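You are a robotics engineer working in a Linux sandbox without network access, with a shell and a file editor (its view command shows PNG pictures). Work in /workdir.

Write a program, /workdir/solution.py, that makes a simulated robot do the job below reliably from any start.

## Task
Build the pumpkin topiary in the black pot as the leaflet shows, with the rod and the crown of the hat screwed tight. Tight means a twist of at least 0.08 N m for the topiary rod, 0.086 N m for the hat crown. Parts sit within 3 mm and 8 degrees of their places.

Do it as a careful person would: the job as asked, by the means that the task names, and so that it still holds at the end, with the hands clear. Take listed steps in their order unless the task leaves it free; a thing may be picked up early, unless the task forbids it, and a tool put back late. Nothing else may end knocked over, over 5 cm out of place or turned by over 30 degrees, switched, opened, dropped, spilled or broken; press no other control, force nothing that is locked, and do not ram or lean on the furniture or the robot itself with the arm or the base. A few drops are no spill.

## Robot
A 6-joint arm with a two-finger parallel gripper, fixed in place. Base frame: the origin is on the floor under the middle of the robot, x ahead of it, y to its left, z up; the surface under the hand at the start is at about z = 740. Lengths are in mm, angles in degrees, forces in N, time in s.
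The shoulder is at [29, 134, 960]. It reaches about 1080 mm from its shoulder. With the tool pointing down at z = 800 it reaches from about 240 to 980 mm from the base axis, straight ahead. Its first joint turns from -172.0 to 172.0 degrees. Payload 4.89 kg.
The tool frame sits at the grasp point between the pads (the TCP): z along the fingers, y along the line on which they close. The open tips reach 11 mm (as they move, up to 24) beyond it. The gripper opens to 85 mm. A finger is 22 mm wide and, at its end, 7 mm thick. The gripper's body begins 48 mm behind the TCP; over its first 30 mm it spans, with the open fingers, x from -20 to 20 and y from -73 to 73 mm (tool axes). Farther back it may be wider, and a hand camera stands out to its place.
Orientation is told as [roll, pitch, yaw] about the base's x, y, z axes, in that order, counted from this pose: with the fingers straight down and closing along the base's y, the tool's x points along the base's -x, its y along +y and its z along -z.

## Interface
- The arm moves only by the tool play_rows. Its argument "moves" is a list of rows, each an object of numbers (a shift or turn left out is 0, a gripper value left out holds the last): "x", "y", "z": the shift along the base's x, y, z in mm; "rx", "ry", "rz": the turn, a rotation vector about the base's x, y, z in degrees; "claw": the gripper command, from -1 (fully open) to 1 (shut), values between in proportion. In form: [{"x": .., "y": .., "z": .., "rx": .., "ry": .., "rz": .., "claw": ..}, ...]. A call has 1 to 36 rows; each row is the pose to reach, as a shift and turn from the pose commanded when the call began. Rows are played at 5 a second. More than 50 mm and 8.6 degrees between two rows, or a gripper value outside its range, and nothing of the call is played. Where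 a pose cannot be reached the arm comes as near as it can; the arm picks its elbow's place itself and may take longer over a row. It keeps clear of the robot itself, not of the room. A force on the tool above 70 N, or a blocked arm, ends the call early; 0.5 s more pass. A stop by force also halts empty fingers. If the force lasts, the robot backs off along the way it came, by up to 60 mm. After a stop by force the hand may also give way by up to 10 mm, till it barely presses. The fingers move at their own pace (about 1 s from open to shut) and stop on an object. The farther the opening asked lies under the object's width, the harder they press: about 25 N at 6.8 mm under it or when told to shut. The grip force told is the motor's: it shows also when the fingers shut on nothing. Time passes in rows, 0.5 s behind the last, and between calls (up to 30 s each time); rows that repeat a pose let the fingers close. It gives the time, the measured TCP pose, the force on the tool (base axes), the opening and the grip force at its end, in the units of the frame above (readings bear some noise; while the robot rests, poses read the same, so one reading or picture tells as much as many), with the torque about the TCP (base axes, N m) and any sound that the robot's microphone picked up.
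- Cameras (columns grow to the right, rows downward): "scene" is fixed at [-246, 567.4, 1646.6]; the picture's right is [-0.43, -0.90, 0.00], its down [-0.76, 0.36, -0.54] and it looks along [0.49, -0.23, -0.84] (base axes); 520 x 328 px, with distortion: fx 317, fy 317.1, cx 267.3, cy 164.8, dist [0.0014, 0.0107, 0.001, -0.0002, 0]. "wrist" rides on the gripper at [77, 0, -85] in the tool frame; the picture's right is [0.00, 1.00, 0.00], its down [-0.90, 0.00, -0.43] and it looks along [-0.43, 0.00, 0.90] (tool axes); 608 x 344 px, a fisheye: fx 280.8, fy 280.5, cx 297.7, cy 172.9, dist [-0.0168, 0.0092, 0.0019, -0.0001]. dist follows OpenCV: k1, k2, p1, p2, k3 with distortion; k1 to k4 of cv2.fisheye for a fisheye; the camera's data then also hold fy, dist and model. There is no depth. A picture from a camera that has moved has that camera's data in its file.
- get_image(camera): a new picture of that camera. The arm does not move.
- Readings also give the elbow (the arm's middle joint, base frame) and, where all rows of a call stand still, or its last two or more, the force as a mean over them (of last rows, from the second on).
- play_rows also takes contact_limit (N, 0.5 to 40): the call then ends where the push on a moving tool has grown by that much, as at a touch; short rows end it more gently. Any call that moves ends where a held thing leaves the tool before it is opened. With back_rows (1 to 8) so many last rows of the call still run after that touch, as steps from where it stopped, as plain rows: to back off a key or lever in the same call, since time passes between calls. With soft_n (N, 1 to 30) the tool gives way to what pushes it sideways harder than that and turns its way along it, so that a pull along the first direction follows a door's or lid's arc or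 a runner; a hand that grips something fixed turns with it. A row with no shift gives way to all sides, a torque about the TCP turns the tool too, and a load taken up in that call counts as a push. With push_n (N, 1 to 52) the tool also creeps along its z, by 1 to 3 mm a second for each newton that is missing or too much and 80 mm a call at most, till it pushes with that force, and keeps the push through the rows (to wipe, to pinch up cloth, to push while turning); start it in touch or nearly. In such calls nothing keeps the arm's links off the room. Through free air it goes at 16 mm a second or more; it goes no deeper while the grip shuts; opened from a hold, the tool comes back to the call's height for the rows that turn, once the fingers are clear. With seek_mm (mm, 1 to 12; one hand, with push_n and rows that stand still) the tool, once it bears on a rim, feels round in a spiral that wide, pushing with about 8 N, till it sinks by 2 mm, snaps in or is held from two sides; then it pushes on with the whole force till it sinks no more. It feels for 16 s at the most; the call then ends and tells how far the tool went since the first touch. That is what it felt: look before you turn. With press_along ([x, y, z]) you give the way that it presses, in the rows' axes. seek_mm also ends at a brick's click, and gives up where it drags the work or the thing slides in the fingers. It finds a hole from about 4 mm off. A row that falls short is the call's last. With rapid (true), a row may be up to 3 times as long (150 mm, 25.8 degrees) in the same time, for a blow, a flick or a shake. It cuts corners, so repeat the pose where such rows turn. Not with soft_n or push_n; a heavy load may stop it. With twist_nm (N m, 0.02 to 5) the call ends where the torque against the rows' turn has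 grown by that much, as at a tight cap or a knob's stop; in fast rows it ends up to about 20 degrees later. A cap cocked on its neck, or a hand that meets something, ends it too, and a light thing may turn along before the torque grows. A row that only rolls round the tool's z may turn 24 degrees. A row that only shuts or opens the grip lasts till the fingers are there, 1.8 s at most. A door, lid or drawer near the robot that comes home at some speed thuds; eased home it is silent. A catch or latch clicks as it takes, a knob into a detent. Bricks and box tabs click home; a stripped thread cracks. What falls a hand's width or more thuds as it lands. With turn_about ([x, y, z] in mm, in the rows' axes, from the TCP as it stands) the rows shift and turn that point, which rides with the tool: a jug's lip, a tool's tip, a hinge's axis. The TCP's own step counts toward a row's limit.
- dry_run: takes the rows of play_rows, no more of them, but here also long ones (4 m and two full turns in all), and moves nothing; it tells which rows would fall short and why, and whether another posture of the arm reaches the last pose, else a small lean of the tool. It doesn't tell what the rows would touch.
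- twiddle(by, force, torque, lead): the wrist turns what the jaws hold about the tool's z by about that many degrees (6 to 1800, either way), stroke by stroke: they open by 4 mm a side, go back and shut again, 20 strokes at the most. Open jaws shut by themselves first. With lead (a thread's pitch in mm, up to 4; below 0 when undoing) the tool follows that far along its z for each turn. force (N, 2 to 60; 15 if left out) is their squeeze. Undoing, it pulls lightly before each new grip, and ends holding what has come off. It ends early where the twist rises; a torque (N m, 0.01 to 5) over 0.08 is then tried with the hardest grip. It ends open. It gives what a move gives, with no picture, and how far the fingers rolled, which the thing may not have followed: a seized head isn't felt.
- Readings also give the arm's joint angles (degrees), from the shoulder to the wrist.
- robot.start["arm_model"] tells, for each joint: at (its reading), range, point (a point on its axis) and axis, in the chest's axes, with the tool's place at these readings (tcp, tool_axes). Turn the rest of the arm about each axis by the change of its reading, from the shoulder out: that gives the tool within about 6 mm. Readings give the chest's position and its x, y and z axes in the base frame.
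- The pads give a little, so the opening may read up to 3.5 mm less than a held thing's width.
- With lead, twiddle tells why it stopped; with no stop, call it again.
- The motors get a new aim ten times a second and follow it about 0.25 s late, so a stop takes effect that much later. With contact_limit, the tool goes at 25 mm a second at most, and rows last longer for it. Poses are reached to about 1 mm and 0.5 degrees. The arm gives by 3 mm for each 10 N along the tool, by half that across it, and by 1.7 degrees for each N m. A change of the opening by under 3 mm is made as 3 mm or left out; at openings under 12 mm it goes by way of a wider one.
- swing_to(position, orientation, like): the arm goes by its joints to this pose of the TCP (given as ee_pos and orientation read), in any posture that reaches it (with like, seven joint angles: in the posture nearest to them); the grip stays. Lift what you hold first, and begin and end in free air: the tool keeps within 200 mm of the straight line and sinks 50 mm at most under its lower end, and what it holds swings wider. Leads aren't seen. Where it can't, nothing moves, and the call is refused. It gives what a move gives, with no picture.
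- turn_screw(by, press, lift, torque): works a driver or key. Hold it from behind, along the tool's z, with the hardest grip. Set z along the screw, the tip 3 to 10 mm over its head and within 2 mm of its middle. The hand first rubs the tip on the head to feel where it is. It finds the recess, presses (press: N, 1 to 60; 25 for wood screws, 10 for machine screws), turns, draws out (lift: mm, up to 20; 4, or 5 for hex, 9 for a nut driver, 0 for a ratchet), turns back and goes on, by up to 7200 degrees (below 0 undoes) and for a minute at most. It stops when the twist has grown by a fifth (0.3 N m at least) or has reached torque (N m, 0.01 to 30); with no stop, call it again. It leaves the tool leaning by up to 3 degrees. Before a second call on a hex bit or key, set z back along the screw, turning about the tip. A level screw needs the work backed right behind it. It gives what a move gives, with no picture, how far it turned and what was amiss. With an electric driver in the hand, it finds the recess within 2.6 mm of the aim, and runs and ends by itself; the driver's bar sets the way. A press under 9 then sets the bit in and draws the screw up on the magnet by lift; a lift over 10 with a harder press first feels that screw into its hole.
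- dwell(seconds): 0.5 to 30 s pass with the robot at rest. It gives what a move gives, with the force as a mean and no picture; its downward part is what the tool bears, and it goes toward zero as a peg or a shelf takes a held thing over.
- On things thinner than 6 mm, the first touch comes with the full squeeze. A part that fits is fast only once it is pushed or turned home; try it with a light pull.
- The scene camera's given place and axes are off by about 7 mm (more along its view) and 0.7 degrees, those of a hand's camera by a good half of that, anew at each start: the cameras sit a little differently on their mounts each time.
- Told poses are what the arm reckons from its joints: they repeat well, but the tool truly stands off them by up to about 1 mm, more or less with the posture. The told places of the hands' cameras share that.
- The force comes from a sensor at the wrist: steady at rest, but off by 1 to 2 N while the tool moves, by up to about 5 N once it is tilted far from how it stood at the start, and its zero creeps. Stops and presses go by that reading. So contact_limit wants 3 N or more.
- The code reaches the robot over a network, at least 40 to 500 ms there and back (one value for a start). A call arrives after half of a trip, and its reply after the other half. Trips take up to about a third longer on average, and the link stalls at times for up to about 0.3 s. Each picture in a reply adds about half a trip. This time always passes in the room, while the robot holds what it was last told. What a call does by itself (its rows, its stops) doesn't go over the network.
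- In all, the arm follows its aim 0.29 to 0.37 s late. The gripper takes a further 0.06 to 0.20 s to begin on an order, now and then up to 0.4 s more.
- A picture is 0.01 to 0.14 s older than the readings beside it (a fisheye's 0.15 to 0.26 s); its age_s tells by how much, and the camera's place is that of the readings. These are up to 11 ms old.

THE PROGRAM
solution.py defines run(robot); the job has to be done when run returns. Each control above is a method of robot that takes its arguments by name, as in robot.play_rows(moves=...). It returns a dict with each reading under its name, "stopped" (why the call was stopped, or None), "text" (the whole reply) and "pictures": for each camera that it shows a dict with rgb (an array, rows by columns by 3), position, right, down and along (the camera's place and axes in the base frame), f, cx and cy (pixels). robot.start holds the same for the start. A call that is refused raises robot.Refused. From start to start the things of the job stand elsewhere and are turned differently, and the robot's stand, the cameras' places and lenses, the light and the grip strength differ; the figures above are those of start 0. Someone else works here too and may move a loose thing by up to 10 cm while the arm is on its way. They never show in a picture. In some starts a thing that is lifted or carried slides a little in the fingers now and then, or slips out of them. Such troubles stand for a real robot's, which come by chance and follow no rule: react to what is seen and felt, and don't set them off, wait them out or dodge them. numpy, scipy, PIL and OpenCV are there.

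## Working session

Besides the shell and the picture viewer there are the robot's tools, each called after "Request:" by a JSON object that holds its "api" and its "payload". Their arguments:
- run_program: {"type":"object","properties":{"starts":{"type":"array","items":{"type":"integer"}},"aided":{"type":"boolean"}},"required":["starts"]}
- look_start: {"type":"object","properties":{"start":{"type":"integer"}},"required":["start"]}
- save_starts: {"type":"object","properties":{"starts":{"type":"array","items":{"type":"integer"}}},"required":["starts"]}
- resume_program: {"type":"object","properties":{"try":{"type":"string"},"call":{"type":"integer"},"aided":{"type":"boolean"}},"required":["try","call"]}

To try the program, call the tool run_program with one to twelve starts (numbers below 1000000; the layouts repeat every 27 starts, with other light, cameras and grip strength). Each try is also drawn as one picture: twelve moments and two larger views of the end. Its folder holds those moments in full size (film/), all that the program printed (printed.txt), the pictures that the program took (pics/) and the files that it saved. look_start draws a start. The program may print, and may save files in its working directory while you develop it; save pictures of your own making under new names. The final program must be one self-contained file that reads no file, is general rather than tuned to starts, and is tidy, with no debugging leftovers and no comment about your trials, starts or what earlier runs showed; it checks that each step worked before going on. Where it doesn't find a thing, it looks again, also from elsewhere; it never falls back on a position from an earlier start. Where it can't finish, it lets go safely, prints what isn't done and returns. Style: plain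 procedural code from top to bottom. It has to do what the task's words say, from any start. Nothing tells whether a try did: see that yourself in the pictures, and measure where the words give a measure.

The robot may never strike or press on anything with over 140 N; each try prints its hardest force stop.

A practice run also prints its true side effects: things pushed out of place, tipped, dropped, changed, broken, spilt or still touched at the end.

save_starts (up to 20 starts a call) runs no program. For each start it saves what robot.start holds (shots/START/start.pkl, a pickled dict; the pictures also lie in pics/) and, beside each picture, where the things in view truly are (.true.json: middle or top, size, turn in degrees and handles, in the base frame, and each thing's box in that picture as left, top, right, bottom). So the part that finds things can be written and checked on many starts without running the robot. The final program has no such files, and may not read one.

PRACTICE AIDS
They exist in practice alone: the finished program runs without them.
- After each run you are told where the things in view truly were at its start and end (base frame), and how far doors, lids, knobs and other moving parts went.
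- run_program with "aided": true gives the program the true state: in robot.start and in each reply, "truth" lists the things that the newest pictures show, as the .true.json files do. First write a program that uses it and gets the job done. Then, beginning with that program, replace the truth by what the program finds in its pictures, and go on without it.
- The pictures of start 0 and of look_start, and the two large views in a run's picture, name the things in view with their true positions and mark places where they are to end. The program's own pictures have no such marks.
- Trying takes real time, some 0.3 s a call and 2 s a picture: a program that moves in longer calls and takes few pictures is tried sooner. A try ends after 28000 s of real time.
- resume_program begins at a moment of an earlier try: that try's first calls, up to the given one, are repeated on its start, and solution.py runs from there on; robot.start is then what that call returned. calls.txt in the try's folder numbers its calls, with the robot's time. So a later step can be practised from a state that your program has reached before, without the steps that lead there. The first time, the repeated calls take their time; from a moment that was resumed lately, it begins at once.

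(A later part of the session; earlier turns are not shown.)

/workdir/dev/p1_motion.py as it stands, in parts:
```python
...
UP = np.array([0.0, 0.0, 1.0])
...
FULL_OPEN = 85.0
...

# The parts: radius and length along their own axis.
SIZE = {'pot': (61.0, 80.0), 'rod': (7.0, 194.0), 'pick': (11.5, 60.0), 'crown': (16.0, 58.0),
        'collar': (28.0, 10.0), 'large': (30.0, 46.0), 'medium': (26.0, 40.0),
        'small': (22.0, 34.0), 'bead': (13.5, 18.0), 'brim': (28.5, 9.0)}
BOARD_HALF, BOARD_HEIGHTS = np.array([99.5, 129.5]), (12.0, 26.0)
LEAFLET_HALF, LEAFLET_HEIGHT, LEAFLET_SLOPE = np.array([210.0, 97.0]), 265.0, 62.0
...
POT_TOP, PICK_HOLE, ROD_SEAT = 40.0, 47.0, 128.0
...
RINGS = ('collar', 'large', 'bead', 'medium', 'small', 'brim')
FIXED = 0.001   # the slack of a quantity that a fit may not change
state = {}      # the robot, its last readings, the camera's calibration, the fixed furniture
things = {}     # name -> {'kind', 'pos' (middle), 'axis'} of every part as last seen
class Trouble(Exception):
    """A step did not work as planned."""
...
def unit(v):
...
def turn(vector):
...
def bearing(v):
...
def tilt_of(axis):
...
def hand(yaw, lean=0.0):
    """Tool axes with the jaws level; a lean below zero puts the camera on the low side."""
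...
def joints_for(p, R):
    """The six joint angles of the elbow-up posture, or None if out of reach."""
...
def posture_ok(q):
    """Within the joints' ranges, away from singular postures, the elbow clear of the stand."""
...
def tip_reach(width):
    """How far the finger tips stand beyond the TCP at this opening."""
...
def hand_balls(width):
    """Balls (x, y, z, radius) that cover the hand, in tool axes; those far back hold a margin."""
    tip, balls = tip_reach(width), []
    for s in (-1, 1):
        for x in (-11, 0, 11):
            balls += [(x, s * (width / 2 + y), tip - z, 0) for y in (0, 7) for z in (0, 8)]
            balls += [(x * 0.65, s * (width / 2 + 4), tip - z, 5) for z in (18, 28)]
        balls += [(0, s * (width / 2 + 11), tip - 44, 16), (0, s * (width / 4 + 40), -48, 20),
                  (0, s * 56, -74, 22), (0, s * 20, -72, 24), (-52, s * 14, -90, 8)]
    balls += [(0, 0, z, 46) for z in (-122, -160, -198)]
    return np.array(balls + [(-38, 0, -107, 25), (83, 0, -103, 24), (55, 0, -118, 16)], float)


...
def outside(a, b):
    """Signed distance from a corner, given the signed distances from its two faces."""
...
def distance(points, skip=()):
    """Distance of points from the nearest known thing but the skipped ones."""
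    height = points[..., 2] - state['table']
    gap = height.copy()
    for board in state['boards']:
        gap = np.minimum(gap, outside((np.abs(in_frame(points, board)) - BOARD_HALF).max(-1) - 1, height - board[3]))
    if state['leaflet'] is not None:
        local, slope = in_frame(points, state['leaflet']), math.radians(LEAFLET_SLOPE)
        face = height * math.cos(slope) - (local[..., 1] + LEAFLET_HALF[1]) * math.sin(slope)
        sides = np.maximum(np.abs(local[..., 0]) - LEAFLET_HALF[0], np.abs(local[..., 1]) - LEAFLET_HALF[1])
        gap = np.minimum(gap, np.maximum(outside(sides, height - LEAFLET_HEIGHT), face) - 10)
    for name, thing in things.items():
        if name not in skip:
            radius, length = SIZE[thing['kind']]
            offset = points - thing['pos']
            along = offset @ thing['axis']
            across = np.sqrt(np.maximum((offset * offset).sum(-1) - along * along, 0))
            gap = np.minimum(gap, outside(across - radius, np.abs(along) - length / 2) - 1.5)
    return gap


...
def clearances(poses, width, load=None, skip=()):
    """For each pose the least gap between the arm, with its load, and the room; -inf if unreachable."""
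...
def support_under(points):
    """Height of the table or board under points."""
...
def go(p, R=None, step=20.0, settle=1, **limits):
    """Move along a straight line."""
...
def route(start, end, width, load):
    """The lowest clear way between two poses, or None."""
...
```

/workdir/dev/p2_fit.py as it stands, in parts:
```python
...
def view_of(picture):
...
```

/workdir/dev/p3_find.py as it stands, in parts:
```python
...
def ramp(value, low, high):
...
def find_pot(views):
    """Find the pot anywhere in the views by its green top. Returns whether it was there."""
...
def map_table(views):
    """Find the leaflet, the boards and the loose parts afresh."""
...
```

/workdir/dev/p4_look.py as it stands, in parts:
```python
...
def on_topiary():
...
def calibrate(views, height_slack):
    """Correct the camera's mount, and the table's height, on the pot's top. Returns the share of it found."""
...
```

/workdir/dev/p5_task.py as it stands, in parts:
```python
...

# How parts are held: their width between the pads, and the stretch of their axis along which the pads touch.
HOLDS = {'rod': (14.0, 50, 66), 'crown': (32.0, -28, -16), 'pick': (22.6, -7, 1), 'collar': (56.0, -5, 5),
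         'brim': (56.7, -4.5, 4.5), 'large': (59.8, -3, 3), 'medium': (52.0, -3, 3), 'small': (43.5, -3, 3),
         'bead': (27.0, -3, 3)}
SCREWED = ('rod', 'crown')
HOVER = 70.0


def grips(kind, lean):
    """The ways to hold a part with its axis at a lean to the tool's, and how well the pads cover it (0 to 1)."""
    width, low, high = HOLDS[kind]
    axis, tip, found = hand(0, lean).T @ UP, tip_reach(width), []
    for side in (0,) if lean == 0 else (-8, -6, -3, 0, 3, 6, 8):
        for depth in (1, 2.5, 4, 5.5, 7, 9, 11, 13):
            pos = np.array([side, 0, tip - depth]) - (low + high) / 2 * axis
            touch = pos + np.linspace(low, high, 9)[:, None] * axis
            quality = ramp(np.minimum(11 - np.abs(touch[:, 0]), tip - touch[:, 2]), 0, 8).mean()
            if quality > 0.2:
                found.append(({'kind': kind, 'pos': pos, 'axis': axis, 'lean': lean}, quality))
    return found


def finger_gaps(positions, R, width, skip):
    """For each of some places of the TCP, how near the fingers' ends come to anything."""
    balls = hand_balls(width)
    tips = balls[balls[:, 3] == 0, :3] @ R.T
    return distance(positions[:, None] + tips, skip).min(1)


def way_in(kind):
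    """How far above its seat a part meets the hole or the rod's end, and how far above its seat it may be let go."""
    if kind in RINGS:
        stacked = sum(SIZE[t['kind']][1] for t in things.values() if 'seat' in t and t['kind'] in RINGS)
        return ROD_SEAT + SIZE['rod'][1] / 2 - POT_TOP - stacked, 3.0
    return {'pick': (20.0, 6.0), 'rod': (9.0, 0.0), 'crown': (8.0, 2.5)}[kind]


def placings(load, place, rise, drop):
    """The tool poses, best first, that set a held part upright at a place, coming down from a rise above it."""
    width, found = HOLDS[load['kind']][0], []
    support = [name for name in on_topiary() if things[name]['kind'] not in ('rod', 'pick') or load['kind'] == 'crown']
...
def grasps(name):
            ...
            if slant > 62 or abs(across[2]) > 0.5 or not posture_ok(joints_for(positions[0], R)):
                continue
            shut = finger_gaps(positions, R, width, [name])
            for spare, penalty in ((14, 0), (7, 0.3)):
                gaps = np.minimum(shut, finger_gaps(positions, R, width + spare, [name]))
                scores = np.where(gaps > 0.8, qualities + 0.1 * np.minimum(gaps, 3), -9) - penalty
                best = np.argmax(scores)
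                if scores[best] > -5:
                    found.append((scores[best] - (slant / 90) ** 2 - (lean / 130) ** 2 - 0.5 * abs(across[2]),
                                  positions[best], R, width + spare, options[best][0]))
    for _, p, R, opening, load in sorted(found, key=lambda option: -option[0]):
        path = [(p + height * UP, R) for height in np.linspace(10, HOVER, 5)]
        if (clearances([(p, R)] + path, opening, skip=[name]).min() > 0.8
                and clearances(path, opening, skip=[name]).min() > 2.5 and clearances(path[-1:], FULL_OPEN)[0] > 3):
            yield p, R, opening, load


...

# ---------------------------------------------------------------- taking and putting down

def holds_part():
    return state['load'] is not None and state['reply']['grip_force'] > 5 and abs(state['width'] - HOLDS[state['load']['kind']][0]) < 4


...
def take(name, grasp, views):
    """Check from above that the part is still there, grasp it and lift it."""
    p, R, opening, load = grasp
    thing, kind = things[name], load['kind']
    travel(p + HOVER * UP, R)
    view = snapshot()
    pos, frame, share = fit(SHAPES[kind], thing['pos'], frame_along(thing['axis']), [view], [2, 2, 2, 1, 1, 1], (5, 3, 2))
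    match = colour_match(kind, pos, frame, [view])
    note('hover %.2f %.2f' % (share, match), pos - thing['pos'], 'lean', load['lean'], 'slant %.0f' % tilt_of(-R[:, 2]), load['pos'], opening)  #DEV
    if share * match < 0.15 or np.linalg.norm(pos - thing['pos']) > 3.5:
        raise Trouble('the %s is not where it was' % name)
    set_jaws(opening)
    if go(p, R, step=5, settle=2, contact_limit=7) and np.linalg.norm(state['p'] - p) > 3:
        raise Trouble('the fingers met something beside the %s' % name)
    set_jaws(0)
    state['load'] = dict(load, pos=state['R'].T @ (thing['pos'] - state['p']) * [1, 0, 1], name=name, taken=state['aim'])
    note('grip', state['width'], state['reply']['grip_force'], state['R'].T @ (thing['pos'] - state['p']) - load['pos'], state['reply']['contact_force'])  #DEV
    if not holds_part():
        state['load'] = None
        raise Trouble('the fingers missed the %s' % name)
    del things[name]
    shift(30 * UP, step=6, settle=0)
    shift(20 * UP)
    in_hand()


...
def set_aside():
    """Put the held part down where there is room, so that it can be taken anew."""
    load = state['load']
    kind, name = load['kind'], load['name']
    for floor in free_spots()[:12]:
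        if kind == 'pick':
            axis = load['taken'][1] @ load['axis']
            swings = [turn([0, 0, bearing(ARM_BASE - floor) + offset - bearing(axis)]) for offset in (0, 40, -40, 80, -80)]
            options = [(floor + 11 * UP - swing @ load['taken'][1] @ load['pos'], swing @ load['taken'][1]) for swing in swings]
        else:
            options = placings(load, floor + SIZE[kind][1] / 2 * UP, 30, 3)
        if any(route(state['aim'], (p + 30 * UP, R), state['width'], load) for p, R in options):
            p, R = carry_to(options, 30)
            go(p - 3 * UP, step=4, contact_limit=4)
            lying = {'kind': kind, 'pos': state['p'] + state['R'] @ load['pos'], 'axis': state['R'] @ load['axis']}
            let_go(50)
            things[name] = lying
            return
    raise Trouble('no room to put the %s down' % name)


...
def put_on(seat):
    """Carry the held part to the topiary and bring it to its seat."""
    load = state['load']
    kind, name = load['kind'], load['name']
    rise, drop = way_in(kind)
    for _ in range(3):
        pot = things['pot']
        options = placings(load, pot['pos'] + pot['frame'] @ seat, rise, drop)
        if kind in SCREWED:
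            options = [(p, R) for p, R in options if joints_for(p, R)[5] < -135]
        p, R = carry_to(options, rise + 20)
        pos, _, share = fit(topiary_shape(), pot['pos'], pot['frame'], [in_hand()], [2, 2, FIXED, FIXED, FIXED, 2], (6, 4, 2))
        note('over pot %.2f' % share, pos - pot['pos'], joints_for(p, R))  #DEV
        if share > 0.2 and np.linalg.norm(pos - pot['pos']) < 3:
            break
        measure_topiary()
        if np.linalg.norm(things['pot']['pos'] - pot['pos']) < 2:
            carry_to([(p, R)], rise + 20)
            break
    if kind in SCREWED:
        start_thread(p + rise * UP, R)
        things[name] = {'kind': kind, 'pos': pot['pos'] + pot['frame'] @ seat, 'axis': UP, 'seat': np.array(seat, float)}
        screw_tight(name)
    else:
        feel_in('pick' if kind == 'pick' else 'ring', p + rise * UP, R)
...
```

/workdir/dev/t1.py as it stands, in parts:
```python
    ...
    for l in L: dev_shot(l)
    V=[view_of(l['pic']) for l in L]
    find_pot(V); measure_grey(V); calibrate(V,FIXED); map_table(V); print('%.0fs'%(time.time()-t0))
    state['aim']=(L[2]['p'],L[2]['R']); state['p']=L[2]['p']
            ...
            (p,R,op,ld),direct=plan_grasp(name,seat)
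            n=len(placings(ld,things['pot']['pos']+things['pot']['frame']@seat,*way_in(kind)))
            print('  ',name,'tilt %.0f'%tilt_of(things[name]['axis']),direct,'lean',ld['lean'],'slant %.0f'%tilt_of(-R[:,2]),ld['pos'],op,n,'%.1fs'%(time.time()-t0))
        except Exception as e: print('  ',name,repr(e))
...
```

```bash
cd /workdir/dev; python3 - <<'EOF'
p='/workdir/dev/p1_motion.py'; s=open(p).read()
s=s.replace("""BOARD_HALF, BOARD""","""TAPERS = {'pick': ([-13, -11, 3, 30], [4, 11.5, 11.5, 2]), 'crown': ([-15, 29], [16, 2]),
          'large': ([-23, -10, 10, 23], [21, 30, 30, 21]), 'medium': ([-20, -9, 9, 20], [19, 26, 26, 19]),
          'small': ([-17, -8, 8, 17], [17, 22, 22, 17])}
BOARD_HALF, BOARD""",1)
s=s.replace("# The parts: radius and length along their own axis.","# The parts: radius and length along their own axis; for tapering ones also heights and their radii.")
s=s.replace("""            gap = np.minimum(gap, outside(across - radius,""","""            if thing['kind'] in TAPERS:
                radius = np.interp(along, *TAPERS[thing['kind']])
            gap = np.minimum(gap, outside(across - radius,""")
s=s.replace("""    balls += [(0, 0, z, 46) for z in (-122, -160, -198)]
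""","""    balls += [(x, y, -51, 3) for x in (-17, -6, 6, 17) for y in (-14, 0, 14)]
    balls += [(x, 0, z, 5) for x in (-15, 15) for z in (-62, -74)]
    balls += [(0, 0, z, 46) for z in (-122, -160, -198)]
""")
open(p,'w').write(s)

p='/workdir/dev/p5_task.py'; s=open(p).read()
a=s.index("# How parts are held"); b=s.index("# ---------------------------------------------------------------- taking and")
s=s[:a]+'''# How parts are held: their width between the pads, and the stretch of their axis along which the pads touch.
HOLDS = {'rod': (14.0, 50, 66), 'crown': (32.0, -28, -16), 'pick': (22.6, -7, 1), 'collar': (56.0, -5, 5),
         'brim': (56.7, -4.5, 4.5), 'large': (59.8, -3, 3), 'medium': (52.0, -3, 3), 'small': (43.5, -3, 3),
         'bead': (27.0, -3, 3)}
STEM_HOLD = (7.0, -27, -23)
SCREWED = ('rod', 'crown')
HOVER = 70.0


def grips(kind, hold, lean):
    """The ways to hold a part with its axis at a lean to the tool's, and how well the pads cover it (0 to 1)."""
    width, low, high = hold
    axis, tip, found = hand(0, lean).T @ UP, tip_reach(width), []
    for side in (0,) if lean == 0 else (-8, -6, -3, 0, 3, 6, 8):
        for depth in (1, 2.5, 4, 5.5, 7, 9, 11, 13):
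            pos = np.array([side, 0, tip - depth]) - (low + high) / 2 * axis
            touch = pos + np.linspace(low, high, 9)[:, None] * axis
            quality = ramp(np.minimum(11 - np.abs(touch[:, 0]), tip - touch[:, 2]), 0, 8).mean()
            if quality > 0.2:
                found.append(({'kind': kind, 'pos': pos, 'axis': axis, 'lean': lean, 'width': width}, quality))
    return found


def finger_gaps(positions, R, width, skip):
    """For each of some places of the TCP, how near the fingers' ends come to anything."""
    balls = hand_balls(width)
    return distance(positions[:, None] + balls[balls[:, 3] == 0, :3] @ R.T, skip).min(1)


def side_grasps(name, hold, leans):
    """Grasps across a part's axis, each as its score, the tool's pose, the opening and the part's pose in the hand."""
    thing, width, found = things[name], hold[0], []
    ends = [thing['axis'], -thing['axis']] if thing['kind'] in RINGS else [thing['axis']]
    for lean in leans:
        options = grips(thing['kind'], hold, lean)
        offsets, qualities = np.array([load['pos'] for load, _ in options]), np.array([quality for _, quality in options])
        for axis, around in itertools.product(ends, range(0, 360, 12)):
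            across = turn(around * axis) @ unit(np.cross(UP, axis) + [1e-6, 0, 0])
            R = np.column_stack([np.cross(across, axis), across, axis]) @ hand(0, lean)
            slant, positions = tilt_of(-R[:, 2]), thing['pos'] - offsets @ R.T
            if slant > 62 or abs(across[2]) > 0.5 or not posture_ok(joints_for(positions[0], R)):
                continue
            shut = finger_gaps(positions, R, width, [name])
            for spare, penalty in ((14, 0), (7, 0.3)):
                gaps = np.minimum(shut, finger_gaps(positions, R, width + spare, [name]))
                scores = np.where(gaps > 0.8, qualities + 0.1 * np.minimum(gaps, 3), -9) - penalty
                best = np.argmax(scores)
                if scores[best] > -5:
                    found.append((scores[best] - (slant / 90) ** 2 - (lean / 130) ** 2 - 0.5 * abs(across[2]),
                                  positions[best], R, width + spare, options[best][0]))
    return found


def end_grasps(name):
    """Grasps from end to end of a lying pick, whose point is barely above what it lies on."""
    thing, found = things[name], []
    width = SIZE['pick'][1] * math.hypot(*thing['axis'][:2])
    for swing, side in itertools.product((90, -90), (-6, -3, 0, 3, 6)):
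        R = hand(bearing(thing['axis']) + swing)
        p = np.r_[thing['pos'][:2], support_under(thing['pos']) + tip_reach(width) + 0.9] + side * R[:, 0]
        load = {'kind': 'pick', 'pos': R.T @ (thing['pos'] - p), 'axis': R.T @ thing['axis'], 'width': width}
        found.append((min(finger_gaps(p[None] + 4 * UP, R, width + 10, [name])[0], 4) - abs(side) / 3, p, R, width + 10, load))
    return found


def reachable(name, grasps):
    """Those of the grasps, best first, that the hand can come straight down to."""
    for _, p, R, opening, load in sorted(grasps, key=lambda grasp: -grasp[0]):
        gaps = clearances([(p + height * UP, R) for height in (0, 10, 25, 40, 55, HOVER)], opening, skip=[name])
        if gaps[0] > 0.8 and gaps[1:].min() > 1.5 and clearances([(p + HOVER * UP, R)], FULL_OPEN)[0] > 3:
            yield p, R, opening, load


def way_in(kind):
    """How far above its seat a part meets the hole or the rod's end, and how far above its seat it may be let go."""
    if kind in RINGS:
        stacked = sum(SIZE[t['kind']][1] for t in things.values() if 'seat' in t and t['kind'] in RINGS)
        return ROD_SEAT + SIZE['rod'][1] / 2 - POT_TOP - stacked, 3.0
    return {'pick': (20.0, 6.0), 'rod': (9.0, 0.0), 'crown': (8.0, 2.5)}[kind]


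def placings(load, place, rise, drop, least, skip=()):
    """The tool poses, best first, that set a held part upright at a place, coming down from a rise above it."""
    support = [name for name in on_topiary() if things[name]['kind'] not in ('rod', 'pick')]
    poses = [(place - R @ load['pos'], R) for R in (hand(yaw, load['lean']) for yaw in range(0, 360, 8))]
    lowest, found = clearances([(p + drop * UP, R) for p, R in poses], load['width'], skip=skip), []
    for (p, R), low in zip(poses, lowest):
        if low > least - 4:
            path = [(p + height * UP, R) for height in np.linspace(1, rise + 30, 8)]
            gap = min(clearances(path, load['width'] + spare, skip=support + list(skip)).min() for spare in (0, 10))
            if gap > least or gap > 0 and place[2] < state['table'] + 60:
                q = joints_for(p, R)
                found.append((min(gap, 9) - abs(q[4] - 90) / 15 - max(0, abs(q[3] - 95) - 60) / 15, p, R))
    return [option[1:] for option in sorted(found, key=lambda option: -option[0])]


def plan_grasp(name, seat):
    """A grasp that lets a part go straight to its seat, else any grasp; and whether it is the former."""
    kind, fits = things[name]['kind'], {}
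    place = things['pot']['pos'] + things['pot']['frame'] @ seat
    grasps = side_grasps(name, HOLDS[kind], range(-64, 65, 4))
    for p, R, opening, load in reachable(name, [g for g in grasps if kind not in SCREWED or g[4]['lean'] == 0]):
        if id(load) not in fits:
            fits[id(load)] = len(placings(load, place, *way_in(kind), 3.5, [name])) > 1
        if fits[id(load)] and route(state['aim'], (p + HOVER * UP, R), FULL_OPEN, None):
            return (p, R, opening, load), True
    choices = [grasps]
    if kind == 'pick':
        choices = [side_grasps(name, HOLDS[kind], range(-120, 121, 8)), side_grasps(name, STEM_HOLD, range(-120, 121, 8)), end_grasps(name)]
    for p, R, opening, load in itertools.chain(*(reachable(name, grasps) for grasps in choices)):
        if route(state['aim'], (p + HOVER * UP, R), FULL_OPEN, None):
            return (p, R, opening, load), False
    raise Trouble('the fingers cannot get at the %s' % name)


'''+s[b:]
s=s.replace("abs(state['width'] - HOLDS[state['load']['kind']][0]) < 4","abs(state['width'] - state['load']['width']) < 4")
s=s.replace("placings(load, floor + SIZE[kind][1] / 2 * UP, 30, 3)","placings(load, floor + SIZE[kind][1] / 2 * UP, 30, 3, 0.5)")
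s=s.replace("placings(load, pot['pos'] + pot['frame'] @ seat, rise, drop)","placings(load, pot['pos'] + pot['frame'] @ seat, rise, drop, 1.0)")
s=s.replace("'lean', load['lean'],","'lean', load.get('lean'),")
s=s.replace("(lean / 130) ** 2 - 0.5","(min(abs(lean), 64) / 130) ** 2 - 0.5")
s=s.replace(" or gap > 0 and place[2] < state['table'] + 60","")
open(p,'w').write(s)
p='/workdir/dev/t1.py'; s=open(p).read()
s=s.replace("*way_in(kind)))","*way_in(kind),1.0,[name])) if direct else 0").replace("ld['lean']","ld.get('lean')").replace("V=[view_of(l['pic']) for l in L]","V=[view_of(l['pic']) for l in L]; _n=note; note=lambda *a:0")
s=s.replace("calibrate(V,FIXED); map_table(V)","calibrate(V,FIXED); PV=[view_of(l['pic']) for l in D['log'] if l['tag'].startswith('pot')]; find_pot(PV); calibrate(PV,FIXED); calibrate(PV+V,1.5); map_table(V+[view_of(l['pic']) for l in D['log'] if l['tag'].startswith('pick')]); print('table',state['table'],end=' ')")
s=s.replace("print('  ',name,'tilt %.0f'%tilt_of(things[name]['axis']),direct,'lean',ld.get('lean'),'slant %.0f'%tilt_of(-R[:,2]),ld['pos'],op,n,'%.1fs'%(time.time()-t0))","print('%s t%.0f %s l%s s%.0f o%.0f n%d'%(kind,tilt_of(things[name]['axis']),'' if direct else 'ASIDE',ld.get('lean'),tilt_of(-R[:,2]),op,n),end=' | ',flush=True)")
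open(p,'w').write(s)
EOF
(python3 t1.py 0,1,2,3,4,6,8 > o1.txt 2>&1 &) ; python3 t1.py 10,12,13,14,19,21,23 > o2.txt 2>&1; sleep 20; cat o1.txt o2.txt
```

```text
== start 0
   0 #5 find_pot 0.88 0.48 [354.6 412.5 780.0]
   0 #5 calibrate 0.85 [-0.6 -1.4 -1.0] 0.9971 [354.3 409.5 780.0] err[-1.7 -2.5 -0.0]t0
   0 #5 find_pot 0.89 0.29 [354.0 409.9 780.0]
   0 #5 calibrate 0.85 [-2.1 0.4 -3.7] 0.9995 [356.3 412.0 780.0] err[0.3 0.0 -0.0]t0
   0 #5 calibrate 0.84 [-1.0 0.1 -2.4] 0.9947 [356.2 412.0 779.7] err[0.2 -0.0 -0.3]t0
   0 #5 leaflet 1.64 0.12 [536.2 695.0 -27.0] err[0.2 78.0 21.0]
   0 #5 board 0.79 0.75 [525.1 167.0 135.2 26.0] err[0.1 0.0 0.2]
   0 #5 board 0.77 0.67 [142.4 553.2 134.9 12.0] err[1.4 1.2 -0.1]
   0 #5 large (0.81 0.02) (err[0.7 0.1 0.9]t0)
   0 #5 small (0.77) (err[0.1 -1.4 -1.0]t0)
   0 #5 collar (0.81 0.16 0.08) (err[1.1 -0.1 -0.1]t16)
   0 #5 brim (0.72 0.22 0.00) (err[1.8 0.2 0.1]t20)
   0 #5 crown (0.80 0.00 0.00) (err[0.5 -1.0 -1.0]t0)
   0 #5 pick (0.78 0.59 0.11) (err[-1.3 -1.0 0.2]t104 err[-1.2 -0.9 -0.4]t104)
   0 #5 bead (0.54 0.53) (err[1.6 0.0 2.4]t0 err[0.7 0.4 0.6]t180)
   0 #5 medium (0.62 0.29 0.24) (err[1.3 -0.2 -0.6]t0)
   0 #5 rod (0.78 0.29 0.00) (err[-0.2 -1.2 -1.2]t0)
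table 739.7131999207668 9s
pick t104 ASIDE l-112 s8 o37 n0 | pick t103 ASIDE l96 s7 o14 n0 | rod t0  l0 s0 o28 n42 | collar t17  l-40 s28 o70 n13 | large t0  l-40 s40 o74 n23 | bead t0  l32 s32 o41 n43 | medium t0  l-32 s32 o66 n41 | bead t0  l-32 s32 o41 n41 | small t0  l0 s0 o58 n42 | brim t20  l20 s0 o71 n43 | crown t0  l0 s0 o46 n42 | == start 1
   0 #10 find_pot 0.74 0.25 [272.5 382.6 780.0]
   0 #10 calibrate 0.83 [0.1 1.1 15.2] 0.9990 [277.1 387.6 780.0] err[-0.9 -2.4 0.0]t0
   0 #10 find_pot 0.90 0.34 [275.6 387.5 780.0]
   0 #10 calibrate 0.84 [-0.2 2.9 13.7] 1.0035 [276.8 389.4 780.0] err[-1.2 -0.6 -0.0]t0
   0 #10 calibrate 0.83 [-0.4 3.4 14.3] 0.9985 [276.8 389.4 780.2] err[-1.2 -0.6 0.2]t0
   0 #10 leaflet 1.66 0.51 [521.8 699.0 -45.8] err[0.8 3.0 0.2]
   0 #10 board 0.81 0.73 [140.9 622.6 135.0 12.0] err[-0.1 -0.4 0.0]
   0 #10 board 0.78 0.67 [521.9 242.0 147.0 26.0] err[-1.1 1.0 0.0]
   0 #10 large (0.75 0.13) (err[-0.8 -1.7 1.6]t0)
   0 #10 small (0.59) (err[-0.7 0.5 -0.2]t0)
   0 #10 collar (0.68) (err[-1.4 -0.2 0.8]t20)
   0 #10 brim (0.64 0.00 0.00) (err[-0.8 -1.5 1.9]t0)
   0 #10 crown (0.62 0.00 0.00) (err[-1.0 -0.2 -0.2]t0)
   0 #10 pick (0.64 0.55) (err[-0.6 0.9 0.3]t104 err[-1.7 -0.8 -0.1]t104)
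   0 #10 bead (0.72 0.60) (err[-0.4 -1.2 1.9]t0 err[-0.9 -1.6 2.2]t0)
   0 #10 medium (0.49 0.17 0.17) (err[-0.5 -1.5 0.0]t98)
   0 #10 rod (0.58 0.00 0.00) (err[-2.5 -0.1 0.1]t0)
table 740.2389112735804 8s
pick t104 ASIDE l-104 s0 o21 n0 |    second pick Trouble('the fingers cannot get at the second pick')
rod t0  l0 s0 o28 n42 | collar t20  l-40 s23 o70 n11 | large t0  l-36 s36 o74 n20 | bead t0  l32 s32 o41 n32 | medium t82  l-40 s42 o66 n28 | bead t0  l-32 s32 o41 n28 | small t0  l0 s0 o58 n42 | brim t0  l0 s0 o71 n42 | crown t0  l0 s0 o46 n42 | == start 2
   0 #15 find_pot 0.88 0.63 [423.2 425.3 780.0]
   0 #15 calibrate 0.81 [-0.5 -0.4 2.8] 0.9989 [423.6 424.7 780.0] err[-2.4 -2.3 0.0]t0
   0 #15 find_pot 0.89 0.29 [423.1 425.2 780.0]
   0 #15 calibrate 0.82 [-1.8 2.5 1.6] 0.9986 [426.0 427.6 780.0] err[-0.0 0.6 -0.0]t0
   0 #15 calibrate 0.81 [-1.1 2.4 2.1] 0.9969 [426.0 427.6 779.5] err[-0.0 0.6 -0.5]t0
   0 #15 leaflet 1.47 0.45 [656.4 663.9 -52.5] err[6.4 3.9 -1.5]
   0 #15 board 0.80 0.70 [212.8 623.7 135.0 12.0] err[0.8 0.7 -0.0]
   0 #15 board 0.77 0.72 [607.9 252.7 133.8 26.0] err[-0.1 0.7 -0.2]
   0 #15 large (0.80) (err[0.3 -0.4 0.3]t0)
   0 #15 small (0.75) (err[0.8 0.2 -0.8]t0)
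   0 #15 collar (0.75) (err[0.4 0.2 0.3]t18)
   0 #15 brim (0.63 0.00 0.00) (err[0.2 -0.8 1.9]t0)
   0 #15 crown (0.84 0.00 0.00) (err[0.6 0.7 -1.5]t0)
   0 #15 pick (0.60 0.59) (err[1.1 1.7 -0.5]t104 err[1.2 1.4 -0.4]t104)
   0 #15 bead (0.70 0.61) (err[1.1 -0.9 1.5]t0 err[0.5 -0.6 0.6]t86)
   0 #15 medium (0.45 0.25 0.00) (err[1.0 -0.2 1.3]t98)
   0 #15 rod (0.76 0.11 0.00) (err[-0.3 0.1 -1.7]t0)
table 739.5236398502587 6s
pick t103 ASIDE l96 s7 o14 n0 |    second pick Trouble('the fingers cannot get at the second pick')
rod t0  l0 s0 o28 n42 | collar t18  l-40 s24 o70 n14 | large t0  l-40 s40 o74 n23 | bead t0  l32 s32 o41 n42 | medium t82  l-56 s26 o66 n38 | bead t86 ASIDE l-64 s30 o41 n0 | small t0  l0 s0 o58 n42 | brim t0  l0 s0 o71 n42 | crown t0  l0 s0 o46 n42 | == start 3
   0 #20 find_pot 0.74 0.59 [493.1 147.7 780.0]
   0 #20 calibrate 0.83 [1.4 -1.1 1.1] 0.9964 [491.2 148.0 780.0] err[-2.8 -1.0 -0.0]t0
   0 #20 find_pot 0.88 0.27 [490.8 148.3 780.0]
   0 #20 calibrate 0.85 [1.0 0.8 -1.7] 0.9994 [494.3 148.9 780.0] err[0.3 -0.1 -0.0]t0
   0 #20 calibrate 0.84 [1.2 1.0 -0.5] 0.9935 [494.2 148.9 779.8] err[0.2 -0.1 -0.2]t0
   0 #20 leaflet 1.60 0.50 [809.8 140.7 -78.7] err[3.8 -0.3 0.3]
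   0 #20 board 0.75 0.65 [492.0 390.8 90.0 12.0] err[2.0 0.8 -0.0]
   0 #20 board 0.74 0.71 [501.4 -146.3 86.5 26.0] err[0.4 -0.3 -0.5]
   0 #20 large (0.82 0.01) (err[0.4 -0.6 2.6]t0)
   0 #20 small (0.70 0.05) (err[-0.1 -1.0 -0.8]t0)
   0 #20 collar (0.81) (err[0.6 -0.3 1.0]t0)
   0 #20 brim (0.77 0.00 0.00) (err[0.7 -0.1 0.4]t0)
   0 #20 crown (0.75 0.00 0.00) (err[0.5 -1.0 -0.3]t0)
   0 #20 pick (0.72 0.68) (err[0.2 -1.5 -0.4]t104 err[0.3 -0.8 0.4]t0)
   0 #20 bead (0.73 0.58) (err[0.6 -0.8 2.6]t0 err[0.5 -0.7 1.8]t0)
   0 #20 medium (0.60 0.30 0.25) (err[0.6 -0.5 -0.7]t0)
   0 #20 rod (0.75 0.20 0.00) (err[-0.2 -0.8 -0.4]t0)
table 739.8436425897489 8s
pick t104 ASIDE l-104 s0 o37 n0 | pick t0  l0 s0 o37 n42 | rod t0  l0 s0 o28 n42 | collar t0  l-40 s40 o70 n16 | large t0  l-40 s40 o74 n25 | bead t0  l32 s32 o41 n35 | medium t0  l32 s32 o66 n35 | bead t0  l-32 s32 o41 n29 | small t0  l0 s0 o58 n42 | brim t0  l-8 s8 o71 n42 | crown t0  l0 s0 o46 n42 | == start 4
   0 #25 find_pot 0.84 0.30 [399.2 496.9 780.0]
   0 #25 calibrate 0.82 [1.4 -1.5 -7.1] 0.9973 [397.8 496.3 780.0] err[-1.2 -5.7 -0.0]t0
   0 #25 find_pot 0.89 0.27 [394.9 500.2 780.0]
   0 #25 calibrate 0.85 [2.1 1.1 -9.4] 1.0001 [398.9 500.8 780.0] err[-0.1 -1.2 -0.0]t0
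   0 #25 calibrate 0.83 [2.6 0.9 -8.0] 0.9948 [398.9 500.8 779.8] err[-0.1 -1.2 -0.2]t0
   0 #25 leaflet 1.23 0.07 [699.4 623.2 -22.1] err[32.4 -84.8 30.9]
   0 #25 board 0.78 0.70 [602.4 306.0 134.5 26.0] err[0.4 -1.0 -0.5]
   0 #25 board 0.76 0.66 [212.3 693.6 135.0 12.0] err[0.3 -0.4 -0.0]
   0 #25 large (0.84 0.01) (err[0.3 -1.5 1.4]t0)
   0 #25 small (0.81) (err[-0.0 -1.9 -0.9]t0)
   0 #25 collar (0.78) (err[0.3 0.3 0.7]t17)
   0 #25 brim (0.71 0.00 0.00) (err[-0.1 -1.6 1.2]t24)
   0 #25 crown (0.83 0.00 0.00) (err[0.1 -1.2 -0.4]t0)
   0 #25 pick (0.73 0.70) (err[-1.7 -2.0 -0.1]t104 err[-1.3 -1.9 -0.4]t104)
   0 #25 bead (0.70 0.69) (err[0.5 -1.4 2.1]t0 err[0.6 -0.5 1.3]t41)
   0 #25 medium (0.54 0.24 0.18) (err[-0.6 -1.7 -1.1]t19)
   0 #25 rod (0.79 0.00 0.00) (err[-0.7 -1.6 -0.9]t0)
table 739.8261132712403 7s
pick t104 ASIDE l-104 s0 o37 n0 | pick t103 ASIDE l104 s1 o21 n0 | rod t0  l0 s0 o28 n42 | collar t17  l-40 s24 o70 n13 | large t0  l-40 s40 o74 n23 | bead t0  l32 s32 o41 n42 | medium t18  l-32 s14 o66 n40 | bead t41  l-32 s9 o41 n40 | small t0  l0 s0 o58 n42 | brim t24  l-24 s10 o71 n41 | crown t0  l0 s0 o46 n42 | == start 6
   0 #30 find_pot 0.89 0.35 [530.8 462.1 780.0]
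   0 #30 calibrate 0.79 [1.5 -1.1 -0.4] 0.9980 [525.0 463.2 780.0] err[-3.0 -2.8 0.0]t0
   0 #30 find_pot 0.90 0.28 [525.4 464.2 780.0]
   0 #30 calibrate 0.84 [1.4 1.0 -1.8] 0.9987 [527.9 466.0 780.0] err[-0.1 0.0 -0.0]t0
   0 #30 calibrate 0.82 [1.0 1.0 -0.9] 0.9963 [527.9 466.0 779.4] err[-0.1 -0.0 -0.6]t0
   0 #30 leaflet 1.54 0.55 [767.5 608.9 -34.7] err[2.5 3.9 0.3]
   0 #30 board 0.76 0.75 [711.8 199.8 145.6 26.0] err[-0.2 0.8 -0.4]
   0 #30 board 0.74 0.70 [318.6 588.0 135.1 12.0] err[0.6 1.0 0.1]
   0 #30 large (0.82 0.01 0.01) (err[0.3 -0.7 -0.0]t0)
   0 #30 small (0.77) (err[0.4 0.1 -1.0]t0)
   0 #30 collar (0.72) (err[0.1 0.1 -1.0]t23)
   0 #30 brim (0.70 0.00 0.00) (err[0.2 -0.7 -0.6]t13)
   0 #30 crown (0.88 0.00 0.00) (err[0.8 0.3 -0.9]t0)
   0 #30 pick (0.74 0.73) (err[-0.4 -1.0 -0.4]t104 err[-0.0 0.0 0.1]t0)
   0 #30 bead (0.58 0.50) (err[0.9 -0.3 -1.0]t94 err[-0.0 -0.4 1.1]t0)
   0 #30 medium (0.48 0.17 0.11) (err[0.1 -0.4 0.3]t62)
   0 #30 rod (0.65 0.00 0.00) (err[0.8 -0.6 -1.0]t0)
table 739.4155990393004 8s
pick t103 ASIDE l-104 s1 o30 n0 | pick t0  l0 s0 o37 n42 | rod t0  l0 s0 o28 n42 | collar t24  l-40 s20 o70 n16 | large t0  l-40 s40 o74 n28 | bead t86 ASIDE l-64 s22 o41 n0 | medium t62  l40 s22 o66 n40 | bead t0  l-32 s32 o41 n41 | small t0  l0 s0 o58 n42 | brim t14  l-16 s2 o71 n41 | crown t0  l0 s0 o46 n42 | == start 8
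   0 #35 find_pot 0.84 0.48 [362.9 325.1 780.0]
   0 #35 calibrate 0.85 [0.1 0.2 -2.7] 0.9972 [360.9 324.1 780.0] err[-2.1 -1.9 -0.0]t0
   0 #35 find_pot 0.89 0.31 [360.0 324.3 780.0]
   0 #35 calibrate 0.82 [-1.0 3.7 -2.6] 0.9920 [363.1 326.3 780.0] err[0.1 0.3 -0.0]t0
   0 #35 calibrate 0.84 [-1.0 2.7 -2.3] 0.9934 [363.0 326.3 779.1] err[0.0 0.3 -0.9]t0
   0 #35 leaflet 1.66 0.56 [562.4 583.9 -46.3] err[2.4 1.9 -0.3]
   0 #35 board 0.81 0.69 [166.2 572.0 136.0 12.0] err[0.2 1.0 -0.0]
   0 #35 board 0.76 0.72 [532.3 187.1 132.8 26.0] err[0.3 0.1 -0.2]
   0 #35 large (0.86 0.02) (err[0.9 1.0 0.7]t180)
   0 #35 small (0.77) (err[0.8 -0.5 -1.7]t0)
   0 #35 collar (0.84) (err[0.8 -0.7 1.8]t0)
   0 #35 brim (0.76 0.00 0.00) (err[0.3 0.1 -0.4]t0)
   0 #35 crown (0.82 0.00 0.00) (err[0.5 -0.2 -1.0]t0)
   0 #35 pick (0.76 0.71) (err[0.7 -1.6 -0.7]t104 err[-0.0 -0.1 -0.6]t0)
   0 #35 bead (0.74 0.73) (err[1.2 0.1 2.0]t0 err[0.1 0.2 1.3]t0)
   0 #35 medium (0.55 0.35 0.27) (err[-0.3 0.3 -0.5]t98)
   0 #35 rod (0.70 0.00 0.00) (err[0.2 -1.1 -2.1]t0)
table 739.0874535923151 7s
pick t104 ASIDE l-104 s0 o37 n0 | pick t0  l0 s0 o37 n42 | rod t0  l0 s0 o28 n42 | collar t0  l-40 s40 o70 n11 | large t0  l-40 s40 o74 n18 | bead t0  l32 s32 o41 n32 | medium t82  l-56 s26 o66 n27 | bead t0  l32 s32 o41 n32 | small t0  l0 s0 o58 n42 | brim t0  l0 s0 o71 n42 | crown t0  l0 s0 o46 n42 | == start 10
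   0 #6 find_pot 0.92 0.49 [426.7 598.7 780.0]
   0 #6 calibrate 0.85 [-1.6 -1.5 5.7] 1.0003 [427.0 595.9 780.0] err[-1.0 -3.1 0.0]t0
   0 #6 find_pot 0.92 0.33 [430.6 596.8 780.0]
   0 #6 calibrate 0.87 [-1.8 1.2 5.3] 1.0008 [428.1 599.5 780.0] err[0.1 0.5 -0.0]t0
   0 #6 calibrate 0.85 [-1.3 0.7 6.3] 0.9980 [428.1 599.5 779.4] err[0.1 0.5 -0.6]t0
   0 #6 leaflet 1.45 0.58 [638.4 823.2 -45.0] 
   0 #6 board 0.74 0.76 [594.3 383.6 135.0 26.0] err[0.3 1.6 0.0]
   0 #6 board 0.71 0.71 [222.4 782.5 134.8 12.0] err[0.4 0.5 -0.2]
   0 #6 large (0.81 0.19 0.02) (err[-0.1 0.9 -0.6]t0)
   0 #6 small (0.74) (err[0.5 0.4 -0.7]t0)
   0 #6 collar (0.90) (err[-0.3 0.5 0.1]t0)
   0 #6 brim (0.72 0.29 0.00) (err[-1.5 2.8 -0.6]t0)
   0 #6 crown (0.86 0.00 0.00) (err[0.5 0.5 -1.1]t0)
   0 #6 pick (0.73 0.69) (err[1.2 -0.1 -0.2]t104 err[0.1 0.8 0.1]t0)
   0 #6 bead (0.81 0.60) (err[0.5 0.7 -0.4]t0 err[-0.2 1.4 -0.2]t0)
   0 #6 medium (0.55 0.32 0.12) (err[0.6 0.7 -0.6]t62)
   0 #6 rod (0.80 0.00 0.00) (err[-0.1 0.7 -0.7]t0)
table 739.4070100608421 9s
pick t103 ASIDE l-104 s1 o37 n0 | pick t0  l0 s0 o37 n42 | rod t0  l0 s0 o28 n42 | collar t0  l-40 s40 o70 n10 | large t0  l-40 s40 o74 n18 | bead t0  l32 s32 o41 n36 | medium t61  l-40 s21 o66 n35 | bead t0  l-32 s32 o41 n39 | small t0  l0 s0 o58 n42 | brim t0  l0 s0 o71 n42 | crown t0  l0 s0 o46 n42 | == start 12
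   0 #11 find_pot 0.87 0.34 [324.9 543.9 780.0]
   0 #11 calibrate 0.79 [1.3 -3.9 -2.7] 0.9995 [319.1 538.9 780.0] err[1.1 -4.1 -0.0]t0
   0 #11 find_pot 0.89 0.24 [315.3 541.1 780.0]
   0 #11 calibrate 0.80 [3.2 -1.6 -3.4] 0.9974 [318.1 543.5 780.0] err[0.1 0.5 -0.0]t0
   0 #11 calibrate 0.79 [3.2 -2.7 -2.3] 0.9958 [318.1 543.3 779.4] err[0.1 0.3 -0.6]t0
   0 #11 leaflet 1.96 0.43 [529.7 689.1 -47.8] err[2.7 2.1 0.2]
   0 #11 board 0.75 0.66 [488.0 277.0 135.0 26.0] err[-0.0 1.0 0.0]
   0 #11 board 0.72 0.62 [125.5 656.2 140.4 12.0] err[0.5 1.2 -0.6]
   0 #11 large (0.78) (err[0.2 0.5 0.6]t0)
   0 #11 small (0.67 0.02 0.00) (err[-0.8 0.0 -1.1]t0)
   0 #11 collar (0.77 0.29 0.08) (err[-0.1 0.6 -0.5]t0)
   0 #11 brim (0.71 0.00 0.00) (err[1.0 0.4 1.2]t0)
   0 #11 crown (0.77 0.00 0.00) (err[-0.6 0.6 -0.9]t0)
   0 #11 pick (0.74 0.70) (err[-1.4 0.5 -1.2]t104 err[-1.3 -0.6 -0.8]t104)
   0 #11 bead (0.67 0.55) (err[0.5 0.1 -0.4]t0 err[0.7 0.4 2.5]t0)
   0 #11 medium (0.50 0.14 0.00) (err[-0.2 -0.2 -0.2]t98)
   0 #11 rod (0.74 0.12 0.00) (err[0.2 -0.1 -2.3]t0)
table 739.3506876519359 8s
pick t104 ASIDE l-104 s0 o37 n0 | pick t105 ASIDE l104 s23 o37 n0 | rod t0  l0 s0 o28 n42 | collar t0  l-40 s40 o70 n14 | large t0  l-40 s40 o74 n23 | bead t0  l32 s32 o41 n42 | medium t82  l-56 s26 o66 n38 | bead t0  l32 s32 o41 n42 | small t0  l0 s0 o58 n42 | brim t0  l0 s0 o71 n42 | crown t0  l0 s0 o46 n42 | == start 13
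   0 #16 find_pot 0.87 0.38 [355.6 489.8 780.0]
   0 #16 calibrate 0.80 [0.8 -0.4 9.3] 0.9987 [358.1 489.0 780.0] err[1.1 -5.0 0.0]t0
   0 #16 find_pot 0.88 0.20 [351.0 493.7 780.0]
   0 #16 calibrate 0.77 [3.6 4.6 9.5] 0.9932 [357.0 494.7 780.0] err[0.0 0.7 -0.0]t0
   0 #16 calibrate 0.81 [3.7 3.4 9.6] 0.9967 [357.0 494.6 778.8] err[-0.0 0.6 -1.2]t0
   0 #16 leaflet 1.54 0.59 [575.0 670.8 -40.2] err[2.0 3.8 -0.2]
   0 #16 board 0.75 0.71 [547.9 255.5 126.0 26.0] err[0.9 1.5 -0.0]
   0 #16 board 0.74 0.67 [146.2 625.0 133.7 12.0] err[0.2 1.0 -0.3]
   0 #16 large (0.78 0.17) (err[0.0 -0.3 -0.8]t24)
   0 #16 small (0.77) (err[0.7 0.8 -1.4]t0)
   0 #16 collar (0.80) (err[-0.8 0.2 -0.6]t0)
   0 #16 brim (0.74 0.20 0.00) (err[-0.1 -0.2 -1.1]t15)
   0 #16 crown (0.74 0.00 0.00) (err[0.8 0.0 -2.0]t0)
   0 #16 pick (0.75 0.61) (err[-0.6 0.6 -0.7]t104 err[1.0 2.1 -0.9]t104)
   0 #16 bead (0.77 0.74) (err[0.1 0.3 -0.1]t0 err[-0.8 -0.2 0.3]t0)
   0 #16 medium (0.63 0.22 0.00) (err[0.4 0.3 -2.1]t0)
   0 #16 rod (0.68 0.44 0.32) (err[0.1 0.1 0.0]t0)
table 738.7846610280311 6s
pick t104 ASIDE l-104 s0 o37 n0 | pick t104 ASIDE l120 s16 o30 n0 | rod t0  l0 s0 o28 n42 | collar t0  l-40 s40 o70 n14 | large t24  l-40 s16 o74 n23 | bead t0  l32 s32 o41 n42 | medium t0  l32 s32 o66 n42 | bead t0  l32 s32 o41 n42 | small t0  l0 s0 o58 n42 | brim t16  l-16 s0 o71 n42 | crown t0  l0 s0 o46 n42 | == start 14
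   0 #21 find_pot 0.83 0.43 [360.7 354.8 780.0]
   0 #21 calibrate 0.85 [-1.9 0.6 3.8] 1.0000 [364.3 354.0 780.0] err[-1.7 -2.0 0.0]t0
   0 #21 find_pot 0.88 0.32 [363.1 353.6 780.0]
   0 #21 calibrate 0.85 [-1.1 3.5 3.6] 1.0017 [365.4 356.7 780.0] err[-0.6 0.7 -0.0]t0
   0 #21 calibrate 0.84 [-1.1 3.9 4.6] 0.9965 [365.4 356.6 779.7] err[-0.6 0.6 -0.3]t0
   0 #21 leaflet 1.66 0.56 [616.5 554.6 -49.4] err[2.5 2.6 -0.4]
   0 #21 board 0.75 0.74 [564.7 138.2 136.4 26.0] err[-0.3 1.2 0.4]
   0 #21 board 0.74 0.73 [182.4 533.2 137.4 12.0] err[-0.6 1.2 0.4]
   0 #21 large (0.83 0.01) (err[-0.4 0.1 0.1]t0)
   0 #21 small (0.76) (err[0.1 0.2 -0.8]t0)
   0 #21 collar (0.77) (err[-0.4 -0.2 -0.2]t0)
   0 #21 brim (0.78 0.00 0.00) (err[-0.8 0.2 0.2]t0)
   0 #21 crown (0.90 0.00 0.00) (err[0.8 -0.3 -0.7]t0)
   0 #21 pick (0.74 0.72) (err[0.9 -0.4 -0.1]t104 err[0.4 0.5 0.2]t0)
   0 #21 bead (0.83 0.69) (err[0.7 -0.3 0.5]t0 err[-0.2 -0.3 -0.0]t86)
   0 #21 medium (0.60 0.21 0.21) (err[0.5 0.3 -0.9]t98)
   0 #21 rod (0.77 0.27 0.00) (err[-0.2 0.0 -0.5]t0)
table 739.6746519183394 8s
pick t104 ASIDE l-104 s0 o37 n0 | pick t0  l0 s0 o37 n42 | rod t0  l0 s0 o28 n42 | collar t0  l-40 s40 o70 n14 | large t0  l-40 s40 o74 n23 | bead t0  l32 s32 o41 n37 | medium t82  l-56 s26 o66 n29 | bead t94 ASIDE l-64 s22 o41 n0 | small t0  l0 s0 o58 n42 | brim t0  l4 s4 o71 n42 | crown t0  l0 s0 o46 n42 | == start 19
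   0 #26 find_pot 0.89 0.36 [376.4 598.0 780.0]
   0 #26 calibrate 0.73 [0.8 -1.9 6.5] 1.0023 [371.9 593.1 780.0] err[-0.1 -1.9 0.0]t0
   0 #26 find_pot 0.90 0.51 [371.5 595.5 780.0]
   0 #26 calibrate 0.80 [1.1 -3.6 6.5] 1.0085 [372.0 596.2 780.0] err[0.0 1.2 -0.0]t0
   0 #26 calibrate 0.77 [1.1 -2.3 8.0] 0.9962 [372.1 596.3 780.7] err[0.1 1.3 0.7]t0
   0 #26 leaflet 1.15 0.42 [589.7 791.4 -46.3] err[4.7 5.4 -1.3]
   0 #26 board 0.77 0.66 [559.1 348.6 135.2 26.0] err[0.1 1.6 0.2]
   0 #26 board 0.70 0.58 [176.6 729.9 135.1 12.0] err[-0.4 0.9 0.1]
   0 #26 large (0.74 0.31) (err[-0.5 0.1 2.3]t0)
   0 #26 small (0.67) (err[-0.2 0.3 -0.0]t0)
   0 #26 collar (0.62) (err[-0.9 0.2 1.2]t22)
   0 #26 brim (0.66 0.09 0.00) (err[-0.8 0.5 0.8]t0)
   0 #26 crown (0.75 0.00 0.00) (err[-0.2 1.0 -1.3]t0)
   0 #26 pick (0.69 0.58) (err[-0.2 1.0 0.4]t104 err[0.9 1.8 1.1]t104)
   0 #26 bead (0.73 0.46) (err[-0.0 0.3 2.2]t0 err[0.3 -1.3 1.5]t180)
   0 #26 medium (0.49 0.21 0.00) (err[0.6 -0.5 -0.3]t27)
   0 #26 rod (0.64 0.44 0.39) (err[-0.3 0.6 0.3]t0)
table 740.684921196473 7s
pick t103 ASIDE l-104 s1 o37 n0 | pick t103 ASIDE l96 s7 o21 n0 | rod t0  l0 s0 o28 n42 | collar t22  l-44 s28 o70 n10 | large t0  l-40 s40 o74 n22 | bead t0  l32 s32 o41 n42 | medium t27  l-32 s5 o66 n41 | bead t79  l28 s51 o41 n42 | small t0  l0 s0 o58 n42 | brim t0  l0 s0 o71 n42 | crown t0  l0 s0 o46 n42 | == start 21
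   0 #31 find_pot 0.89 0.41 [401.8 441.4 780.0]
   0 #31 calibrate 0.87 [0.2 0.4 6.0] 0.9990 [401.5 442.4 780.0] err[-1.5 -2.6 0.0]t0
   0 #31 find_pot 0.89 0.29 [401.2 442.6 780.0]
   0 #31 calibrate 0.86 [1.2 3.5 4.6] 0.9989 [403.0 446.0 780.0] err[-0.0 1.0 -0.0]t0
   0 #31 calibrate 0.86 [1.1 3.6 4.8] 0.9975 [402.9 446.0 779.9] err[-0.1 1.0 -0.1]t0
   0 #31 leaflet 1.72 0.56 [661.2 643.2 -49.6] err[3.2 3.2 0.4]
   0 #31 board 0.75 0.77 [628.9 206.5 135.0 26.0] err[-0.1 0.5 -0.0]
   0 #31 board 0.67 0.68 [256.6 615.0 136.4 12.0] err[0.6 1.0 0.4]
   0 #31 large (0.85) (err[0.5 -0.0 0.6]t0)
   0 #31 small (0.82) (err[-0.6 -0.1 -0.4]t0)
   0 #31 collar (0.81) (err[0.1 0.9 -0.0]t0)
   0 #31 brim (0.81 0.11 0.00) (err[0.2 0.5 -0.3]t0)
   0 #31 crown (0.88 0.00 0.00) (err[0.1 0.1 -0.6]t0)
   0 #31 pick (0.73 0.71 0.01) (err[-0.8 -1.0 0.2]t104 err[-0.7 -0.2 0.1]t104)
   0 #31 bead (0.83 0.74) (err[-0.1 -0.5 0.5]t0 err[-0.4 -0.5 0.3]t86)
   0 #31 medium (0.65 0.35 0.21) (err[-0.4 0.6 -0.7]t0)
   0 #31 rod (0.81 0.22 0.00) (err[0.4 -0.7 0.0]t0)
table 739.8596963296104 7s
pick t104 ASIDE l-104 s23 o30 n0 | pick t104 ASIDE l-104 s0 o37 n0 | rod t0  l0 s0 o28 n42 | collar t0  l-40 s40 o70 n16 | large t0  l-40 s40 o74 n24 | bead t0  l32 s32 o41 n42 | medium t0  l32 s32 o66 n42 | bead t83 ASIDE l-64 s19 o41 n0 | small t0  l0 s0 o58 n42 | brim t0  l0 s0 o71 n42 | crown t0  l0 s0 o46 n42 | == start 23
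   0 #36 find_pot 0.92 0.57 [560.0 393.8 780.0]
   0 #36 calibrate 0.81 [-0.4 -1.9 2.7] 1.0015 [558.4 392.3 780.0] err[-2.6 -1.7 0.0]t0
   0 #36 find_pot 0.90 0.36 [559.4 393.5 780.0]
   0 #36 calibrate 0.85 [-0.9 -1.0 2.8] 0.9992 [561.3 394.0 780.0] err[0.3 0.0 -0.0]t0
   0 #36 calibrate 0.82 [-0.7 -1.5 3.6] 0.9969 [561.3 394.0 779.7] err[0.3 0.0 -0.3]t0
   0 #36 leaflet 1.49 0.50 [721.6 653.1 -46.2] err[4.6 3.1 -0.2]
   0 #36 board 0.73 0.75 [703.0 213.4 135.2 26.0] err[-0.0 0.4 0.2]
   0 #36 board 0.72 0.63 [322.0 578.5 136.5 12.0] err[0.0 0.5 -0.5]
   0 #36 large (0.80 0.23) (err[-0.0 -0.9 1.9]t0)
   0 #36 small (0.76 0.04) (err[-0.2 -1.0 -0.6]t0)
   0 #36 collar (0.77) (err[-0.0 -0.3 0.6]t0)
   0 #36 brim (0.74 0.00 0.00) (err[-0.1 -0.8 1.0]t26)
   0 #36 crown (0.87 0.00 0.00) (err[0.3 -1.1 -0.4]t0)
   0 #36 pick (0.77 0.67) (err[-0.4 -0.9 0.1]t104 err[1.1 -0.1 -0.9]t104)
   0 #36 bead (0.77 0.73) (err[0.4 -0.6 1.2]t0 err[0.8 -1.0 1.0]t0)
   0 #36 medium (0.56 0.44 0.00) (err[-0.9 -1.3 -1.1]t0)
   0 #36 rod (0.78 0.16 0.00) (err[-0.8 -1.1 0.8]t0)
table 739.7445224580886 7s
pick t104 ASIDE l-104 s0 o37 n0 | pick t104 ASIDE l-120 s19 o30 n0 | rod t0  l0 s0 o28 n42 | collar t0  l-40 s40 o70 n13 | large t0  l-40 s40 o74 n23 | bead t0  l32 s32 o41 n42 | medium t0  l-32 s32 o66 n41 | bead t0  l32 s32 o41 n42 | small t0  l0 s0 o58 n42 | brim t26  l24 s10 o71 n42 | crown t0  l0 s0 o46 n42 | 
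```

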